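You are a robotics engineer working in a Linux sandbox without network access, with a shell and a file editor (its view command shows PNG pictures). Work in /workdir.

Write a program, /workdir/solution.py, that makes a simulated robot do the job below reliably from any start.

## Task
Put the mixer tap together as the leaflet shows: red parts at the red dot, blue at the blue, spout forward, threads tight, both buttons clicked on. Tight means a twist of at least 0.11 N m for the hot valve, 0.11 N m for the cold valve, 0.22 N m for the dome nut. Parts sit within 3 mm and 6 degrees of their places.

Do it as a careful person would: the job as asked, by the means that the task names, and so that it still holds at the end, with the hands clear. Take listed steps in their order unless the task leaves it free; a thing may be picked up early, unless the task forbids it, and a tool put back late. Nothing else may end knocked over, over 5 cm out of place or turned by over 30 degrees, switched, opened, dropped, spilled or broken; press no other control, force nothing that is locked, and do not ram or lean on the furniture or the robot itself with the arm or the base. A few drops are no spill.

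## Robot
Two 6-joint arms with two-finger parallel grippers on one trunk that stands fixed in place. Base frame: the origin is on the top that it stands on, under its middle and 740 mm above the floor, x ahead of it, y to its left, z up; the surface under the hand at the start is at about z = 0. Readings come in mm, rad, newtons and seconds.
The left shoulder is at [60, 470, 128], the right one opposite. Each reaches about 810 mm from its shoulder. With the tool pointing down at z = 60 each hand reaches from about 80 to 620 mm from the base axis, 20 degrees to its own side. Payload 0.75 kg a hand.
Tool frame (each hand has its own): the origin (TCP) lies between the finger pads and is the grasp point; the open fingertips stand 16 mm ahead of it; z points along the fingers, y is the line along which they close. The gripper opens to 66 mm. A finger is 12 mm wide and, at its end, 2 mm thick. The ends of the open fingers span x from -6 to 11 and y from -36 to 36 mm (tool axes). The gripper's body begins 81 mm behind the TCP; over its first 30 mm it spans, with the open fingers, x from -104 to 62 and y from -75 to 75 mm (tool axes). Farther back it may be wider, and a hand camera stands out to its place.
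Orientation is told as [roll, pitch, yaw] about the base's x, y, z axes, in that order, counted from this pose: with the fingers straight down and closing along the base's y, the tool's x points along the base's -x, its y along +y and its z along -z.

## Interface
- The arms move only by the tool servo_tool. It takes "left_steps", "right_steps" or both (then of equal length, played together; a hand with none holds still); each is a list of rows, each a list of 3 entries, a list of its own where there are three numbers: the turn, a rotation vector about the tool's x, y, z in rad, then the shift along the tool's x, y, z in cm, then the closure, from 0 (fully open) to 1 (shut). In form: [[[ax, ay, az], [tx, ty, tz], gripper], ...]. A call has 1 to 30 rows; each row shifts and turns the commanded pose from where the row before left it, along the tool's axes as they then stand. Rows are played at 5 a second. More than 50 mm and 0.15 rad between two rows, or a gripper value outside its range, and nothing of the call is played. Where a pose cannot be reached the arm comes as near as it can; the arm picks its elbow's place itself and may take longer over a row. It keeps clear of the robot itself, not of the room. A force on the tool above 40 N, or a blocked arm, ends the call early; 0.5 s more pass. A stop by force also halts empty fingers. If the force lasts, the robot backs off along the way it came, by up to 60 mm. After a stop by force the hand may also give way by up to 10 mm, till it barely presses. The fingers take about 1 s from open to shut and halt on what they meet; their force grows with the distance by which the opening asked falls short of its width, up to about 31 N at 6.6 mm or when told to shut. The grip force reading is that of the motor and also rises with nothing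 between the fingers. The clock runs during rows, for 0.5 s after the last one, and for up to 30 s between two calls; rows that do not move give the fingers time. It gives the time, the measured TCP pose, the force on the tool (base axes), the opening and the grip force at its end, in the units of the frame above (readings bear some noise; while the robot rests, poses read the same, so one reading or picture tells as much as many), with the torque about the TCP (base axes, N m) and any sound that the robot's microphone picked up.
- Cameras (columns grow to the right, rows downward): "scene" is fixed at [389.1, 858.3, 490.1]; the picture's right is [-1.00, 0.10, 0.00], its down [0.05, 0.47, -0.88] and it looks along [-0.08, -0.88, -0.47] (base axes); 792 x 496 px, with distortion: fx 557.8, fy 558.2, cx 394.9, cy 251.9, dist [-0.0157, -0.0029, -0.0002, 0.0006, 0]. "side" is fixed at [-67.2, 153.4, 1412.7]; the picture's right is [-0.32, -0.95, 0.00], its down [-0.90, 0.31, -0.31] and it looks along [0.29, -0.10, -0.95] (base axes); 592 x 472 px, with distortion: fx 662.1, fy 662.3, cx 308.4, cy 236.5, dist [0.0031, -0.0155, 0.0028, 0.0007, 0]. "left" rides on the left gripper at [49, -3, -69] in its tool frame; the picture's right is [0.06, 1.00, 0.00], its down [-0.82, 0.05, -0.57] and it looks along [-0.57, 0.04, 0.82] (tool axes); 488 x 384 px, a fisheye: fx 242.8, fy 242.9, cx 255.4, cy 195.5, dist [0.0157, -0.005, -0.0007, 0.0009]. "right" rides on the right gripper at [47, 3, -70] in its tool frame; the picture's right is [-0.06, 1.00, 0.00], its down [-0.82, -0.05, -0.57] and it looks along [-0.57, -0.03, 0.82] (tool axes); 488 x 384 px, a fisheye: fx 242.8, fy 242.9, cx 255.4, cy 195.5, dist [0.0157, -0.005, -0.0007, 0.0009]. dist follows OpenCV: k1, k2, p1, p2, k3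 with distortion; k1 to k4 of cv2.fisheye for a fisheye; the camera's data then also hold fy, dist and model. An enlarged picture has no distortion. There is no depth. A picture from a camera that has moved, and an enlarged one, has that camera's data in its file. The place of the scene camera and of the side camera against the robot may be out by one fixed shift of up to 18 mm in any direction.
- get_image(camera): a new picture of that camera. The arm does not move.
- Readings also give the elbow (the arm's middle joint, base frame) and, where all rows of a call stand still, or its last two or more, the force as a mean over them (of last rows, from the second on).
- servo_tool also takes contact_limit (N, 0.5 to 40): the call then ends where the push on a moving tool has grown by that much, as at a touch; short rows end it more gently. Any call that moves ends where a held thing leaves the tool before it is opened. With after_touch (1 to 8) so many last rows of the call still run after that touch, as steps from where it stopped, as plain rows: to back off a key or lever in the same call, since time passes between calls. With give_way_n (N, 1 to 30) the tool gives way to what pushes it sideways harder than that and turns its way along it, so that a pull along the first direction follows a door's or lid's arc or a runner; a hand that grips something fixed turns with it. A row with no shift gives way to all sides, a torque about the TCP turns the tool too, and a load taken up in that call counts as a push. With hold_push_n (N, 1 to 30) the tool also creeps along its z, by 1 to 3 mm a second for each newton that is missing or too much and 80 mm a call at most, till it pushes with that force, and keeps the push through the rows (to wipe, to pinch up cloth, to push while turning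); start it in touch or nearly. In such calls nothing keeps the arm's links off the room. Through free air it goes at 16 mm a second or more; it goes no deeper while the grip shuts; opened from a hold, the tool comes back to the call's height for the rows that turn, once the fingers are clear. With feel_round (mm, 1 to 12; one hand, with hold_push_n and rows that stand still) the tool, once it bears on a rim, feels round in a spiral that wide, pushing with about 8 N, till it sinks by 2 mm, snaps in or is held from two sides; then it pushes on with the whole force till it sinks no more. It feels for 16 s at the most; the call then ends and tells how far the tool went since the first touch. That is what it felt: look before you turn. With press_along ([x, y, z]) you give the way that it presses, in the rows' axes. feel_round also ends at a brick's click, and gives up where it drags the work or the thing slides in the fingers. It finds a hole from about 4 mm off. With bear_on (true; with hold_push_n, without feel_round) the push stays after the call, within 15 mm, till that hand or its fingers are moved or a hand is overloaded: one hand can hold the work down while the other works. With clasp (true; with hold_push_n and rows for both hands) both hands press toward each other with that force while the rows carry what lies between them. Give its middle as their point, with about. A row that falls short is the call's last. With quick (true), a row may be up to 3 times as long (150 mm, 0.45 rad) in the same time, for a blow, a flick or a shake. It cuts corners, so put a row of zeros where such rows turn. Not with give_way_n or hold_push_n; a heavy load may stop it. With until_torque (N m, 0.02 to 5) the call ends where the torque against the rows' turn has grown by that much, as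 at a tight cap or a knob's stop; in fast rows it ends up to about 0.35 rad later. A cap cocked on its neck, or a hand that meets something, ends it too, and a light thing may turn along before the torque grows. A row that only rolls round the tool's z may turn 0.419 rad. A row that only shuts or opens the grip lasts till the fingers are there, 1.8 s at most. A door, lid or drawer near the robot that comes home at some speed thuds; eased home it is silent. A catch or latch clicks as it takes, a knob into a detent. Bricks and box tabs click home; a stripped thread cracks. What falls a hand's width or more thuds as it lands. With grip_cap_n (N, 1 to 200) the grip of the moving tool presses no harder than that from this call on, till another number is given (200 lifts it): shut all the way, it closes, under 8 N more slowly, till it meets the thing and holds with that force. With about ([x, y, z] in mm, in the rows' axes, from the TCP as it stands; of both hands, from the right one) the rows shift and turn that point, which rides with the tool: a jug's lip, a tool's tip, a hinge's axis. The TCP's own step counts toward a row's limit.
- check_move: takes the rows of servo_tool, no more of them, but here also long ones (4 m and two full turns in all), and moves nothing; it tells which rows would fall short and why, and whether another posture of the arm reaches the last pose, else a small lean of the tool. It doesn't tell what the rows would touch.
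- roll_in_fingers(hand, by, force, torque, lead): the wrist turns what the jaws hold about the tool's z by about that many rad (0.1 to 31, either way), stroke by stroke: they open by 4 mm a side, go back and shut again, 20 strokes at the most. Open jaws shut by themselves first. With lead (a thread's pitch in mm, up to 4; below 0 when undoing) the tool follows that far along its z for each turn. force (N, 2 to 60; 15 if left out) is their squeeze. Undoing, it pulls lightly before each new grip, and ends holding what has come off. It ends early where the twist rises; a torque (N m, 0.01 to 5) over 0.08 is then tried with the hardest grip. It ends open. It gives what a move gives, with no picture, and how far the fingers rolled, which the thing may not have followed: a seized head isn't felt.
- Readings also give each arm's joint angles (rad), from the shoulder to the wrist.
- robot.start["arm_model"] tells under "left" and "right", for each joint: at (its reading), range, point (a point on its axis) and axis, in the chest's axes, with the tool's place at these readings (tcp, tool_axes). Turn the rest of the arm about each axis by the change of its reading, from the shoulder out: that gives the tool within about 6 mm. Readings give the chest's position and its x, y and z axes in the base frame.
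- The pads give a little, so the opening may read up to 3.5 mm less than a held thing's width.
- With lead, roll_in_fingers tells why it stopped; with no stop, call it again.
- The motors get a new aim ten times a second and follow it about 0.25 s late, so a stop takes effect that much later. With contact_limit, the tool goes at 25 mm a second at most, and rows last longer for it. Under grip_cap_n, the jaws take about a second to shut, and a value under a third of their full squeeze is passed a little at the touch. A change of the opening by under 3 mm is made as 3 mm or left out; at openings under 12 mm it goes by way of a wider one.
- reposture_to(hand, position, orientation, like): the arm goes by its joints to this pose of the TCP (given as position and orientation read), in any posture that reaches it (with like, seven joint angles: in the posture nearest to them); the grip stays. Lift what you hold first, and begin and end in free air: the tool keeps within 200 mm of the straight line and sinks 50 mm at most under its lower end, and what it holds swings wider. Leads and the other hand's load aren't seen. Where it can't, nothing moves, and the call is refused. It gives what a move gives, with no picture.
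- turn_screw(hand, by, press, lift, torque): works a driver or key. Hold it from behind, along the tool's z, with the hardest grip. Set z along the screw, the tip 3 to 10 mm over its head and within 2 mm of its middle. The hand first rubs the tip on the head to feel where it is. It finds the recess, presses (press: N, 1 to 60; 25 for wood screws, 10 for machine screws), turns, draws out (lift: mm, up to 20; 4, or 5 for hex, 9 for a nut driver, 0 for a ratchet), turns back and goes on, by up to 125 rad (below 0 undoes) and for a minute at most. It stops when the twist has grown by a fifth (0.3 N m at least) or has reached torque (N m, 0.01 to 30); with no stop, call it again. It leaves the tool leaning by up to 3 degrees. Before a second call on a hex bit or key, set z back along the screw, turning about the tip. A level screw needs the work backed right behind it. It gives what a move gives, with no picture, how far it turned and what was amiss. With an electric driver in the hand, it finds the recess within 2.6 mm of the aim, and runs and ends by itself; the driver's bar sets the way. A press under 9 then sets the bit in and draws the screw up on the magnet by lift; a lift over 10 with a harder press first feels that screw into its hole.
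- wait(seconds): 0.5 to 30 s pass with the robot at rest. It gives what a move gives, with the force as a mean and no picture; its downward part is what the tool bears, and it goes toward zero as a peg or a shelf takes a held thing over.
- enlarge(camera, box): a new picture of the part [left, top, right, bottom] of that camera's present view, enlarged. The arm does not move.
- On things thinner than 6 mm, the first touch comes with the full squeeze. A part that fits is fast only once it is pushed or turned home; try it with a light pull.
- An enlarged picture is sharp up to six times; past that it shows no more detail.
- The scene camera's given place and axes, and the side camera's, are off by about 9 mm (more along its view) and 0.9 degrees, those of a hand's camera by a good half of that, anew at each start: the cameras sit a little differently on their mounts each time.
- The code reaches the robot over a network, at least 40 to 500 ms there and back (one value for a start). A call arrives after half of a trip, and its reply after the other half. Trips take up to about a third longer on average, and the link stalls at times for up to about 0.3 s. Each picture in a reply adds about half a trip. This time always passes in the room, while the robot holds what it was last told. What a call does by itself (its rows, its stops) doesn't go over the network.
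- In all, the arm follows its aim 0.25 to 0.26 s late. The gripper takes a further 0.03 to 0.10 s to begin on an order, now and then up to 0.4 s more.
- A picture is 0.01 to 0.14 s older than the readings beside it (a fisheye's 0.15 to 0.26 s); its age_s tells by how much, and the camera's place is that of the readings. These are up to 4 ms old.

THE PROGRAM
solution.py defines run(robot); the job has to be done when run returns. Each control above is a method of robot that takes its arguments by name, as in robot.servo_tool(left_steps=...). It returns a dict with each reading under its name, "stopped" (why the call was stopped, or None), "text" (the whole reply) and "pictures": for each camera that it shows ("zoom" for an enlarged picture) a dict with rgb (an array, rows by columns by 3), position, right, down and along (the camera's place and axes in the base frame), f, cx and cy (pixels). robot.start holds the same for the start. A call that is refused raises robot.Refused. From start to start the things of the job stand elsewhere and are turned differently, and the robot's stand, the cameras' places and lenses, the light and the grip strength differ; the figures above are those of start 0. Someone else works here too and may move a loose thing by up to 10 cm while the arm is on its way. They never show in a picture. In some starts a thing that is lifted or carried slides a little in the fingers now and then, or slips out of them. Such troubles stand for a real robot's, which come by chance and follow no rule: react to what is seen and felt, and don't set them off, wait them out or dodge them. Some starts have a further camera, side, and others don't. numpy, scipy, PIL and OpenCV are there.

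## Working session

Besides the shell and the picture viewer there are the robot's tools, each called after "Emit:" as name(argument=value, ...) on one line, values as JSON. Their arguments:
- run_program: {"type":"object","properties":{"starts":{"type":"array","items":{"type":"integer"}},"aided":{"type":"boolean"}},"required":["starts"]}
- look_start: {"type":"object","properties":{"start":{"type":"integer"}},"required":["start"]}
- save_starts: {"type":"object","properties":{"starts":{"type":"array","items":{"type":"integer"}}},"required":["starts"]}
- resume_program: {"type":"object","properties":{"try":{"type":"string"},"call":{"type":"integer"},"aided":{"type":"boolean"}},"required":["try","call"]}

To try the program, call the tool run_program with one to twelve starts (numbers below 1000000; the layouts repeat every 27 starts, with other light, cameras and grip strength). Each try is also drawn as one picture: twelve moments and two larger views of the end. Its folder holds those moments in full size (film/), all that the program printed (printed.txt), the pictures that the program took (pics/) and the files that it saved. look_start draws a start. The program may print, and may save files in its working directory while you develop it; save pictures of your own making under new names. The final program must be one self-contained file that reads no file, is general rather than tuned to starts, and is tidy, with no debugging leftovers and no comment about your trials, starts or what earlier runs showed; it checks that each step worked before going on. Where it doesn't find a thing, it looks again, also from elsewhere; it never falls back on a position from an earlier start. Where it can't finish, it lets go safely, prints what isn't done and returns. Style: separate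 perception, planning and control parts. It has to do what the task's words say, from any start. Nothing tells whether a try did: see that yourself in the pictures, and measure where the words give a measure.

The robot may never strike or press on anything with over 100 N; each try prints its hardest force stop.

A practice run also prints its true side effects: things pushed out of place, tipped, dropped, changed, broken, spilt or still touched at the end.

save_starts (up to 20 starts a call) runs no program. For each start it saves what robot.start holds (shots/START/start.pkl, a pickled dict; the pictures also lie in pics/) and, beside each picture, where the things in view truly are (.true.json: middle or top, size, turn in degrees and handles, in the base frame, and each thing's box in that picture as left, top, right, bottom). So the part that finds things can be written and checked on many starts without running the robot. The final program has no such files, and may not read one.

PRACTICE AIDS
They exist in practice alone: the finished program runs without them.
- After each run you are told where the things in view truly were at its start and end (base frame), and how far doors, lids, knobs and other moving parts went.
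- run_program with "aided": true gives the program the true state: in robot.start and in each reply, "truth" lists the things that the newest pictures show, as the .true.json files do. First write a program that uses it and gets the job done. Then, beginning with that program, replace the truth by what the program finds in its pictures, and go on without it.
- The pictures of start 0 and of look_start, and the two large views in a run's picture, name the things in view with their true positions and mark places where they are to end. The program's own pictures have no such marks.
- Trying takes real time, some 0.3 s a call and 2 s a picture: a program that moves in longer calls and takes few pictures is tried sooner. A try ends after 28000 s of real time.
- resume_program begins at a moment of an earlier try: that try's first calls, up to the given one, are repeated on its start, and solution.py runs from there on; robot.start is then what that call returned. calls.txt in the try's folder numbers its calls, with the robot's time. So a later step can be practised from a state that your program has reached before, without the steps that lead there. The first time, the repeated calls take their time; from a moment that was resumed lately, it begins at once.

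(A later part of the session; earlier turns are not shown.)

```bash
cd /workdir && wc -l src/*.py && cat src/h_look.py
```

```text
   289 src/a_geom.py
   217 src/b_pic.py
   180 src/c_models.py
   226 src/d_find.py
   155 src/e_kin.py
   462 src/f_plan.py
   211 src/g_arm.py
   273 src/h_look.py
   361 src/i_job.py
  2374 total
# ======================================================================================
# Control: taking the hands where they have to go, and their cameras where they have to look
# ======================================================================================


class Crew:
    """The two arms in the scene; one works while the other waits aside."""

    def __init__(self, robot):
        self.arms = [Arm(robot, hand) for hand in ("left", "right")]
        self.scene = Scene([arm.model for arm in self.arms])
        self.parked = set()

    def travel(self, arm, goal):
        for other in self.arms:
            if other is not arm:
                self.park(other)
        self.parked.discard(arm)
        self._go(arm, goal)

    def park(self, arm):
        if arm not in self.parked:
            self._go(arm, frame(TOOL_DOWN, (260, arm.side * 430, 280)))
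            self.parked.add(arm)

    def _go(self, arm, goal):
        load = (arm.part, arm.held) if arm.part else None
        hand = loaded_hand(max(arm.opening, FULL_OPENING * (1 - arm.closure)), load)
        path = plan_path(arm.model, arm.joints, arm.model.joints_for(goal), self.scene.obstacles(arm.part), hand)
        arm.sweep(timed(path, 0.8 if load else 1.0))

    def face(self, arms, point, distance, tilt=0.0, spin=0.0, off=0.2, afresh=False):
        """Turns the camera of whichever of these arms does it best on a point; afresh, rather the one that waits."""
        obstacles = self.scene.obstacles()
        options = [(*plan_view(arm.model, obstacles, np.array(point, float), distance, tilt, spin, off), arm)
                   for arm in arms]
        _, pose, arm = min(options, key=lambda option: option[0] + (-4 if afresh else 0.7) * (option[2] in self.parked))
        if pose is None:
            return None
        arm.spread(FULL_OPENING)
        self.travel(arm, pose)
        return arm


class Lookout:
    """Keeps the scene up to date with what the hands' cameras show."""

    CALIBRATION_VIEWS = [(330, 0.6, 0.0, 0.35), (270, 0.3, 1.2, 0.5), (250, 0.0, 2.4, 0.35), (260, 0.55, 0.0, 0.7),
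                         (250, 0.0, -2.4, 0.35)]

    def __init__(self, crew):
        self.crew, self.scene = crew, crew.scene

    def overviews(self, arm, crosswise=False):
        """Pictures from above that cover this arm's half of the table."""
        places = ((300, 150), (300, 330), (330, 480), (480, 60)) if crosswise else ((150, 280), (330, 320), (490, 300))
        for x, y in places:
            point = np.array([x, y * arm.side, 0.0])
            spin = wrap(crosswise * np.pi / 2 - heading(point - arm.model.shoulder), np.pi)
            if self.crew.face([arm], point, 360, 0.0, spin):
                yield arm.look()

    def find_body(self, pictures):
        for picture in pictures:
            fit = find_body(picture, self.scene.tap())
            if fit.score > 0.5 and fit.support > 130:
                self.scene.body, self.scene.lost = flat(fit.pose), False
                return
        raise Trouble("the tap body is not to be seen")

    def body_views(self):
        if self.scene.body is not None:
            arm = self.crew.face(self.crew.arms, self.scene.body[:3, 3] + 40 * EZ, 320, 0.3, 0.0, 0.3)
            yield from [arm.look()] if arm else []
        for spin in (0.0, 1.5):
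            for arm in self.crew.arms:
                for x in (330, 200, 460):
                    if self.crew.face([arm], (x, 0, 0), 400, 0.3, spin):
                        yield arm.look()

    def calibrate(self):
        """Finds the body, and from several views of it learns where each hand and its camera truly are."""
        self.find_body(chain((arm.look() for arm in self.crew.arms), self.body_views()))
        calibration = Calibration([arm.model for arm in self.crew.arms], self.scene.body)
        for arm in self.crew.arms:
            seen = 0
            for count, (distance, tilt, spin, off) in enumerate(self.CALIBRATION_VIEWS * 2):
                if seen == len(self.CALIBRATION_VIEWS):
                    break
                if not self.crew.face([arm], self.scene.body[:3, 3] + 60 * EZ, distance + 8 * count, tilt, spin, off):
                    continue
                picture = arm.look()
                fit = best_fit(picture, BODY, [self.scene.body], firmness(30, 10), 40)
                fit = fit if fit.score > 0.55 else max(fit, find_body(picture), key=lambda fit: fit.merit)
                if fit.score > 0.45 and fit.support > 100:
                    calibration.add(arm.model, picture.pose, fit, arm.joints)
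                    seen += 1
                fingers = fit_fingers(picture, arm.opening, arm.pose)
                if fingers.score > 0.75:
                    calibration.add(arm.model, picture.pose, fingers)
                calibration.solve()
                self.scene.body = calibration.body
            if seen < 3:
                raise Trouble(f"the {arm.hand} camera does not see the tap body")

    def map_table(self, crosswise=False):
        """Finds the mats and the leaflet; gives the pictures."""
        halves = {arm.side: list(self.overviews(arm, crosswise)) for arm in self.crew.arms}
        pictures = halves[1] + halves[-1]
        fits = {BOARDS[side]: find_board(halves[side], side) for side in BOARDS}
        for shape, fit in {**fits, LEAFLET: find_leaflet(pictures)}.items():
            if fit.score > 0.5:
                self.scene.furniture[shape] = flat(fit.pose)
        return pictures

    def screen(self, without=None):
        return [Shape().include(self.scene.tap(without), self.scene.body, 0)]

    def inspect(self, point, spin=0.0):
        """Takes a close look at a place, and notes the part that lies there."""
        arm = self.crew.face(self.crew.arms, point, 250, 0.3, spin)
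        if arm is None:
            return None
        close, loose, sightings = arm.look(point, 60), self.scene.loose(), []
        screens = self.screen() if norm((point - self.scene.body[:3, 3])[:2]) < 230 else ()
        for kind, colour in dict.fromkeys(part.sort for part in loose):
            alike = [part for part in loose if part.sort == (kind, colour)]
            if kind is SPOUT and alike[0].pose is not None:
                continue
            picture, reach = (arm.look(), 40) if kind is SPOUT else (close, 28)
            fit = find_part(picture, kind, colour, point, reach, self.scene.settle, screens)
            if fit.score > kind.sure and fit.support > kind.least:
                sightings.append((fit, alike))
        if not sightings:
            return None
        fit, alike = max(sightings, key=lambda sighting: sighting[0].merit)
        part = min(alike, key=lambda part: 25 if part.pose is None else norm((part.pose - fit.pose)[:3, 3]))
        part.pose = fit.pose
        return part

    def examine(self, pictures, wanted, point, spin=0.0, most=30):
        """Inspects what stands out in these pictures, beginning near the point, till the wanted parts are found."""
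        mats = [self.scene.furniture[board] for board in BOARDS.values() if board in self.scene.furniture]
        known = self.scene.placed(*BOARDS.values()) + [(self.scene.robot, np.eye(4))]
        foregrounds = [Foreground(picture, mats, known) for picture in pictures]
        for _ in range(most):
            spots = [spot for foreground in foregrounds for spot in foreground.spots()]
            if not spots or all(part.pose is not None for part in wanted):
                return
            point = max(spots, key=lambda spot: min(spot[0], 0.4) - norm(spot[1] - point) / 2000
                        - 0.5 * (abs(spot[1][1]) > 560))[1]
            part = self.inspect(point, spin)
            for foreground in foregrounds:
                foreground.strike(point, 16)
                if part:
                    foreground.cover(part.kind.shape, part.pose)

    def survey(self):
        self.examine(self.map_table(), self.scene.parts, np.array([400.0, -300.0, 0.0]))

    def locate(self, part):
        """Looks for a part, ever farther afield, till it is found."""
        for _ in self._searches(part):
            if part.pose is not None:
                return
        raise Trouble(f"the {part.name} is not to be found")

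    def _searches(self, part):
        yield
        last = self.scene.body[:3, 3] if part.last is None else part.last
        if norm((last - self.scene.seat(part)[:3, 3])[:2]) < 40:
            yield self.on_tap(part, True)
        places = apply(self.scene.body, [(x, y, 50) for x in (-115, -58, 0, 58, 115) for y in (-45, 0, 45)])
        places = sorted(places, key=lambda point: norm(point - last))
        for spin in (0.0, 1.5):
            point = np.array([*last[:2], 0.0])
            arm = self.crew.face(self.crew.arms, point, 370, 0.0, spin, 0.3)
            yield arm and self.examine([arm.look()], [part], point, spin, 5)
            while places and norm((places[0] - last)[:2]) < 90:
                yield self.inspect(places.pop(0))
        yield self.examine(self.map_table(True), [part], last, 1.5, 12)
        for point in places:
            yield self.inspect(point)
        for other in self.scene.loose():
            other.pose = None
        yield self.examine(self.map_table(), self.scene.loose(), last, -0.8)

    def see(self, arm, part):
        """A close look at a loose part that the hand has come to."""
        kind, before = part.kind, part.pose
        picture = arm.look() if kind is SPOUT else arm.look(apply(before, kind.centre), kind.size + 20)
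        fit = refind_part(picture, kind, [before], firmness((6, 6, 2.5), 8), 16, self.screen())
        if fit.score < kind.sure - 0.08 or not painted(picture, kind, part.colour, fit.pose):
            part.pose, part.last = None, before[:3, 3]
            raise Trouble(f"the {part.name} is not where it was")
        part.pose = kind.like(fit.pose, before)

    def tap(self, arm, centre, radius, hiding=None, pose=None):
        """Finds the body anew from where the hand is, which takes out the arm's own errors there."""
        whole, close = arm.look(), arm.look(centre, radius)
        screens = [] if pose is None else [Shape().include(hiding.kind.shape, pose, 0)]
        fit = fit_tap(whole, close, self.scene.tap(hiding), self.scene.body, screens)
        change = difference(self.scene.body, fit.pose)
        if fit.score < (0.36 if norm(change[:3]) < 5 and norm(change[3:]) < 0.025 else 0.5):
            self.scene.lost = True
            raise Trouble("the tap body is not where it was")
        self.scene.body = fit.pose
        return whole, close

    def in_hand(self, arm, picture):
        """How the part sits in the fingers: it may have slid, or swung about the line between them."""
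        kind, tool = arm.part.kind, arm.pose
        pads = shift(1.5, 0, TIP - 4)
        poses = [tool @ pads @ turn(EY * swing) @ inverse(pads) @ arm.held for swing in (0, 0.2, -0.2, 0.45, -0.45)]
        fit = refind_part(picture, kind, poses, firmness((3, 1.5, 3), (2.5, 8, 4), tool), 7, self.screen())
        if fit.score < kind.sure - 0.15:
            raise Trouble(f"the {arm.part.name} is not to be seen in the fingers")
        arm.held = kind.like(inverse(tool) @ fit.pose, arm.held)

    def held_lie(self, arm):
        """A look at the held part, and how it stands to its seat."""
        self.in_hand(arm, arm.look() if arm.part.kind is SPOUT else arm.look(apply(arm.load, EZ * 12), 45))
        return self.scene.lie(arm.part, arm.load)

    def over_tap(self, arm):
        """Where the held part and the tap are, one against the other."""
        whole, close = self.tap(arm, apply(arm.load, EZ * 8), 58, arm.part, arm.load)
        self.in_hand(arm, whole if arm.part.kind is SPOUT else close)

    def on_tap(self, part, afresh=False):
        """A slanting look for a part that has been let go: on the way to its seat, or else caught on the rim."""
        kind, expected = part.kind, self.scene.where(part)
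        middle = apply(self.scene.seat(part), EZ * (part.clear / 3 + kind.centre[2]))
        arm = self.crew.face(self.crew.arms, middle, 200, 0.75 - 0.15 * afresh, float(afresh), 0.25, afresh)
        if arm is None:
            raise Trouble(f"no camera gets a view of the {part.name}")
        yaw = 0.0 if expected is None else heading(self.scene.lie(part, expected)[:3, 0])
        whole, close = self.tap(arm, middle, 45 + part.clear / 3, part, expected)
        picture, screens = whole if kind is SPOUT else close, self.screen(part)
        seat = self.scene.seat(part) @ turn(EZ * yaw)
        turns = {VALVE: (0, 0.35, -0.35), SPOUT: (0, 0.15, -0.15), HANDLE: (0, 0.5, -0.5)}.get(kind, (0,))
        poses = [seat @ frame(about_z(by), EZ * z) for z in np.arange(0, part.clear + 3, 2) for by in turns]
        fit = slide_part(picture, kind, poses, screens)
        if fit.score < kind.sure:
            poses = [seat @ shift(z=z) @ turn(tilt * level(k * np.pi / 3)) for z in {0, part.entry, part.clear}
                     for tilt, count in ((0, 1), (0.3, 6)) for k in range(count)]
            fit = max(fit, refind_part(picture, kind, poses, firmness(5, 10), 18, screens), key=lambda fit: fit.merit)
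        part.mounted, part.last = None, seat[:3, 3]
        part.pose = fit.pose if fit.score > kind.sure - 0.1 and fit.support > 30 else None

    def turned(self, arm, part):
        """A quick look at a threaded part between the open fingers."""
        picture = arm.look(apply(part.pose, part.kind.centre), part.kind.size + 12)
        poses = [part.pose @ turn(EZ * by) for by in ((0, 0.35, -0.35) if part.kind.folds else (0,))]
        fit = refind_part(picture, part.kind, poses, firmness(3, (1, 1, 10)), 5, self.screen())
        if fit.score > 0.4:
            part.pose = fit.pose

    def spout_heading(self, spout):
        """How far the mounted spout is swung from forward."""
        middle = apply(self.scene.where(spout), (60, 0, 30))
        for spin in (0.0, 1.2, -1.2):
            arm = self.crew.face(self.crew.arms, middle, 230, 0.0, spin, 0.1)
            if arm is None:
                continue
            whole, _ = self.tap(arm, middle, 120, spout, self.scene.where(spout))
            poses = [self.scene.where(spout), *spun(self.scene.seat(spout), 72, self.scene.body[:3, 3])]
            fit = refind_part(whole, SPOUT, poses, firmness(0.7, (1, 1, 10)), 2, self.screen(spout))
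            if fit.score > 0.35:
                error = heading(self.scene.lie(spout, fit.pose)[:3, 0])
                spout.mounted = spout.seat @ turn(EZ * error)
                return error
        raise Trouble("the spout is not to be seen")
```

```bash
cd /workdir && cat src/i_job.py
```

```text
# ======================================================================================
# Control: the job
# ======================================================================================


class Fitter:
    """Puts the tap together, checking each step and trying it again if it did not work."""

    ATTEMPTS = 14
    WRIST_BACK, WRIST_ON = -2.45, 2.7

    def __init__(self, robot):
        self.troubles = (Trouble, robot.Refused)
        self.crew = Crew(robot)
        self.scene, self.eyes = self.crew.scene, Lookout(self.crew)
        self.planner = Planner(self.scene, self.crew.arms)

    def run(self):
        try:
            self.persist(self.eyes.calibrate)
            self.persist(self.eyes.survey)
            self.persist(self.draw_in)
            for part in self.scene.parts:
                self.persist(self.install, part)
                if part.kind is NUT:
                    self.persist(self.aim_spout)
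            self.persist(self.aim_spout)
        except self.troubles as trouble:
            print(f"Giving up: {trouble}")
        self.stand_clear()
        left = [part.name for part in self.scene.parts if not part.done]
        print("Not done: " + ", ".join(left) if left else "The tap is put together.")

    def persist(self, step, *arguments):
        for attempt in range(self.ATTEMPTS):
            try:
                if attempt:
                    self.recover()
                return step(*arguments)
            except self.troubles as trouble:
                if attempt == self.ATTEMPTS - 1:
                    raise
                print(f"Trying again: {trouble}")

    def recover(self):
        """Notes what has been dropped, and takes the hands off the work."""
        for arm in self.crew.arms:
            if arm in self.crew.parked:
                continue
            arm.relax()
            if arm.part and not GRIPS[arm.part.kind].fits(arm.opening):
                arm.part.last, arm.part = arm.load[:3, 3], None
            if arm.part:
                self.lift(arm)
            elif arm.pose[2, 3] < 185:
                arm.grip(arm.opening + 10 if arm.closure == 1 else arm.opening)
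                arm.move(backed(arm.pose, STANDOFF))
        if self.scene.lost and not self.holder():
            self.eyes.find_body(self.eyes.body_views())
        elif self.scene.lost:
            self.set_down(self.holder())
            self.eyes.find_body(self.eyes.body_views())

    def stand_clear(self):
        for step in (self.recover, lambda: self.holder() and self.set_down(self.holder()),
                     *(lambda arm=arm: self.crew.park(arm) for arm in self.crew.arms)):
            try:
                step()
            except self.troubles as trouble:
                print(f"While standing clear: {trouble}")

    def holder(self):
        return next((arm for arm in self.crew.arms if arm.part), None)

    # ---- taking and letting go

    def approach(self, arm, tool, grasp, standoff=STANDOFF):
        arm.spread(grasp.opening)
        self.crew.travel(arm, backed(tool, standoff))

    def close_on(self, arm, tool, grip):
        arm.move(backed(tool, 18))
        arm.trim(EZ * 18, tool[:3, 3], 0.8, 3)
        arm.move(tool, 8, learn=False)
        short = (tool - arm.pose)[:3, 3] @ tool[:3, 2]
        if 1.2 < short < 8:
            arm.move(backed(tool, -short), 8, learn=False)
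        if norm((tool - arm.pose)[:3, 3]) > 6:
            raise Trouble("the fingers do not get round it")
        arm.grip(0)
        if not grip.fits(arm.opening):
            raise Trouble("the fingers did not close on it")

    def let_go(self, arm, grip, distance=STANDOFF):
        arm.relax()
        if arm.part:
            arm.part.pose, arm.part = arm.load, None
        arm.grip(grip.width + 12)
        arm.move(backed(arm.pose, distance), 10)

    def lift(self, arm):
        """Raises the held part off the ground, or off the tap."""
        lie = self.scene.lie(arm.part, arm.load)
        rise = arm.part.clear + 12 - lie[2, 3] if norm(lie[:2, 3]) < 25 else min(35, 110 - arm.load[2, 3])
        if rise > 0:
            arm.move(moved(arm.pose, EZ * rise), 8)

    def pick(self, arm, part, grasp):
        planned = self.scene.settle(part.kind, part.pose, 4)
        self.planner.failed.append(planned @ grasp.pose)
        self.approach(arm, planned @ grasp.pose, grasp)
        self.eyes.see(arm, part)
        pose = self.scene.settle(part.kind, part.pose, 4)
        change = difference(planned, pose)
        if norm(change[:3]) > 10 or norm(change[3:]) > 0.2:
            raise Trouble(f"the {part.name} lies otherwise than was planned for")
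        pose, obstacles = moved(part.pose, (pose - part.pose)[:3, 3] / 2), self.scene.obstacles(part)
        tool = pose @ grasp.pose
        as_planned = frame(planned @ grasp.pose, tool[:3, 3])
        if crowding(obstacles, grasp.opening, tool) > crowding(obstacles, grasp.opening, as_planned) + 1:
            tool = as_planned
        self.close_on(arm, tool, GRIPS[part.kind])
        arm.part, arm.held, part.pose = part, inverse(arm.pose) @ part.pose, None
        arm.held[1, 3] -= apply(arm.held, EZ * grasp.hold[0])[1]
        self.lift(arm)
        self.planner.failed.pop()

    def set_down(self, arm):
        """Stands the held part on a free spot; if it has slid up between the fingers, it has to drop the last bit."""
        part, rests = arm.part, self.planner.rests(arm.part, arm.load[:3, 3])
        for drop in (shift(), shift(z=8)):
            _, pose = self.planner.setting_down(arm, part, drop @ arm.held, rests, self.scene.obstacles(part))
            if pose is not None:
                break
        else:
            raise Trouble(f"there is no room to set the {part.name} down")

        def at(height):
            return moved(pose @ inverse(drop @ arm.held), EZ * height)

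        self.crew.travel(arm, at(30))
        self.eyes.held_lie(arm)
        arm.move(at(8), 8)
        arm.move(at(-4), 4, learn=False)
        self.let_go(arm, GRIPS[part.kind])
        part.pose = self.scene.settle(part.kind, part.pose)

    def fetch(self, part):
        """Takes the part, or one like it, in a grip that can mount it; sets it down otherwise first if none can."""
        for _ in range(4):
            alike = [other for other in self.scene.loose() if other.sort == part.sort and other.pose is not None]
            if not alike:
                self.eyes.locate(part)
                alike = [part]
            options = [(*self.planner.mounting(part, other.pose, self.scene.obstacles(other), {}), other)
                       for other in ([part] if self.within(part, 25, np.inf, np.pi) else alike)]
            cost, choice, source = min(options, key=lambda option: option[0])
            part.pose, source.pose = source.pose, part.pose
            part.last, source.last = source.last, part.last
            staged_cost, staged = self.planner.staging(part) if cost > 10 else (np.inf, None)
            if cost < staged_cost + 3:
                self.pick(choice[0], part, choice[1])
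                return choice[0]
            if staged is None:
                break
            self.pick(staged[0], part, staged[1])
            self.set_down(staged[0])
            self.eyes.see(staged[0], part)
        part.pose, part.last = None, part.pose[:3, 3]
        raise Trouble(f"no hand can take the {part.name} to its place")

    # ---- mounting

    def draw_in(self):
        """Slides the bare body to where both hands reach it well."""
        for _ in range(4):
            goal = self.planner.body_goal()
            _, choice = self.planner.dragging(goal)
            if choice is None or norm((goal - self.scene.body)[:3, 3]) < 20:
                return
            arm, grasp = choice
            self.approach(arm, self.scene.body @ grasp.pose, grasp, 85)
            self.eyes.tap(arm, apply(self.scene.body, EZ * 90), 60)
            self.close_on(arm, self.scene.body @ grasp.pose, BAR_GRIP)
            held = inverse(arm.pose) @ self.scene.body
            self.scene.lost = True
            arm.drag((goal - self.scene.body)[:3, 3])
            self.scene.body = flat(arm.pose @ held)
            self.let_go(arm, BAR_GRIP, 100)
            self.eyes.find_body(self.eyes.body_views())

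    def install(self, part):
        """Takes a part on from wherever it has got to."""
        if self.within(part, 25, np.inf, np.pi):
            self.eyes.on_tap(part, afresh=True)
        if not (self.started(part) or self.seated(part)):
            self.offer(self.holder() or self.fetch(part), part)
            self.eyes.on_tap(part)
        if self.started(part) and not (part.home and self.seated(part)):
            (self.screw if part.torque else self.click)(part)
            part.home = True
            self.eyes.on_tap(part)
        if not self.seated(part):
            raise Trouble(f"the {part.name} is not in its seat")
        yaw = heading(self.scene.lie(part, part.pose)[:3, 0])
        part.mounted, part.pose, part.done = part.seat @ turn(EZ * yaw), None, True

    def within(self, part, aside, above, tilt):
        """Whether a part that has been let go is this near its seat."""
        if part.pose is None:
            return False
        lie = self.scene.lie(part, part.pose)
        return norm(lie[:2, 3]) < aside and lie[2, 3] < above and tilt_of(lie) <= tilt

    def seated(self, part):
        return self.within(part, 2.5, 4.0 if part.kind is RING else 2.6, 0.1)

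    def started(self, part):
        """Whether a part that has to be turned or clicked home stands ready for that."""
        return bool(part.torque or part.kind is BUTTON) and self.within(part, 4, part.entry - 2, 0.15)

    def offer(self, arm, part):
        """Brings the held part over its seat, finds the way in, lets it down and lets go."""
        _, pose = self.planner.seating(arm, part, arm.held, self.scene.obstacles(part))
        if pose is None or part.misses % 5 == 4:
            self.set_down(arm)
            part.misses += 1
            raise Trouble(f"the {part.name} has to be taken otherwise")
        spin, clicks = frame(self.scene.lie(part, pose)), arm.clicks

        def at(height):
            return self.scene.seat(part) @ shift(z=height) @ spin @ inverse(arm.held)

        self.crew.travel(arm, at(part.clear + 22))
        self.eyes.over_tap(arm)
        arm.move(at(part.clear + 12), 8)
        arm.move(at(part.entry + 5), 6)
        if self.enter(arm, part):
            if self.scene.lie(part, arm.load)[2, 3] > 4:
                arm.move(at(4 if part.torque else -1), 5, learn=False)
            self.press(arm, part.force, arm.held[:3, 3])
            part.home = part.kind is BUTTON and arm.clicks > clicks
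            if self.scene.lie(part, arm.load)[2, 3] < part.entry - min(6, part.entry / 3):
                return self.let_go(arm, GRIPS[part.kind], max(STANDOFF, part.clear + 5))
        part.misses += 1
        raise Trouble(f"the {part.name} does not go on")

    def enter(self, arm, part):
        """Lines the held part up by sight and lowers it; tells whether it got past the rim."""
        self.eyes.over_tap(arm)
        seat = self.scene.seat(part)
        arm.trim(apply(arm.held, part.mouth), apply(seat, part.mouth + EZ * part.entry))
        depth = self.scene.lie(part, arm.load)[2, 3] - part.entry + 11
        arm.move(moved(arm.pose, -depth * seat[:3, 2]), 3, learn=False)
        lie = self.eyes.held_lie(arm)
        if lie[2, 3] > part.entry - 3.5 and tilt_of(lie) < 0.12:
            if part.kind is BUTTON and lie[2, 3] < part.entry - 1.5:
                arm.push(-8 * EZ, arm.held[:3, 3])
            elif part.kind is not BUTTON and part.misses:
                arm.feel(-seat[:3, 2])
            lie = self.eyes.held_lie(arm)
        return lie[2, 3] < part.entry - 3.5 and tilt_of(lie) < 0.15

    def press(self, arm, most, point):
        """Presses down ever harder, till there is a click."""
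        clicks = arm.clicks
        for force in np.arange(min(4, most), most + 1, 4):
            if arm.push(-EZ * force, point) or arm.clicks > clicks:
                break

    def click(self, part):
        """Presses a button home with the tips of the shut fingers."""
        _, choice = self.planner.take(part.kind.shape, self.scene.seat(part), PRESSING_GRIP.from_above,
                                      self.scene.obstacles(part))
        if choice is None:
            raise Trouble(f"no hand reaches the {part.name} from above")
        arm, grasp = choice
        self.approach(arm, self.scene.seat(part) @ grasp.pose, grasp)
        self.eyes.tap(arm, part.pose[:3, 3], 58, part, part.pose)
        tool = self.scene.seat(part) @ grasp.pose
        arm.spread(0)
        arm.move(moved(tool, EZ * 5), 6)
        arm.trim(EZ * TIP, apply(tool, EZ * TIP))
        arm.move(moved(tool, EZ * -3), 3, learn=False)
        self.press(arm, 34, EZ * TIP)
        arm.relax()
        arm.move(backed(arm.pose, STANDOFF))

    def screw(self, part):
        """Turns a part home from above, stroke by stroke, till its twist is reached."""
        grip, seat = TURNING_GRIPS[part.kind], self.scene.seat(part)
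        lie = self.scene.lie(part, part.pose)
        part.pose = seat @ frame(about_z(heading(lie[:3, 0])), EZ * lie[2, 3])
        _, choice = self.planner.take(part.kind.shape, part.pose, grip.from_above, self.scene.obstacles(part), rise=55)
        if choice is None:
            raise Trouble(f"no hand reaches the {part.name} from above")
        arm, grasp = choice

        def start():
            tools = [part.pose @ grasp.pose for grasp in grip.from_above]
            return min(tools, key=lambda tool: abs(arm.model.wrist_for(tool) - self.WRIST_BACK))

        self.approach(arm, start(), grasp, 55)
        self.eyes.turned(arm, part)
        arm.move(backed(start(), 8))
        for stroke in range(10):
            arm.roll(arm.model.wrist_for(start()) - arm.wrist)
            self.eyes.turned(arm, part)
            tool = start()
            arm.move(tool, 8)
            arm.trim(np.zeros(3), tool[:3, 3])
            arm.grip(0)
            if not grip.fits(arm.opening):
                raise Trouble(f"the fingers did not close on the {part.name}")
            held = inverse(arm.pose) @ part.pose
            arm.push(-2 * EZ)
            far = self.scene.lie(part, part.pose)[2, 3] > 4.5
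            tight = (arm.roll(self.WRIST_ON - arm.wrist, 0.3 if far else 0.1, until_torque=part.torque / 2)
                     and self.tighten(arm, part.torque))
            part.pose = arm.pose @ held
            arm.relax()
            arm.grip(grip.width + 14)
            if tight:
                return arm.move(backed(arm.pose, 55))
        raise Trouble(f"the {part.name} does not come tight")

    def tighten(self, arm, torque):
        for _ in range(30):
            if arm.wrist > 3.0 or arm.roll(0.015):
                break
            if arm.twist > torque:
                return True
        return False

    def aim_spout(self):
        """Swings the spout by its outlet till it points forward."""
        spout = next(part for part in self.scene.parts if part.kind is SPOUT)
        spout.done = False
        for _ in range(4):
            error = self.eyes.spout_heading(spout)
            if abs(error) < 0.045:
                spout.done = True
                return
            pose = self.scene.where(spout)
            _, choice = self.planner.take(SPOUT.shape, pose, OUTLET_GRIP.from_above, self.scene.obstacles(spout),
                                          lambda arm, grasp: approach_cost(arm.model, self.scene.seat(spout) @ grasp.pose))
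            if choice is None:
                raise Trouble("no hand reaches the spout")
            arm, grasp = choice
            self.approach(arm, pose @ grasp.pose, grasp)
            self.close_on(arm, pose @ grasp.pose, OUTLET_GRIP)
            held = inverse(arm.pose) @ pose
            steps = int(abs(error) / 0.04) + 1
            for k in range(steps):
                arm.move(pose @ turn(-EZ * error * (k + 1) / steps) @ inverse(held), 4, learn=False)
            self.let_go(arm, OUTLET_GRIP)
        raise Trouble("the spout does not stay forward")


def run(robot):
    Fitter(robot).run()
```

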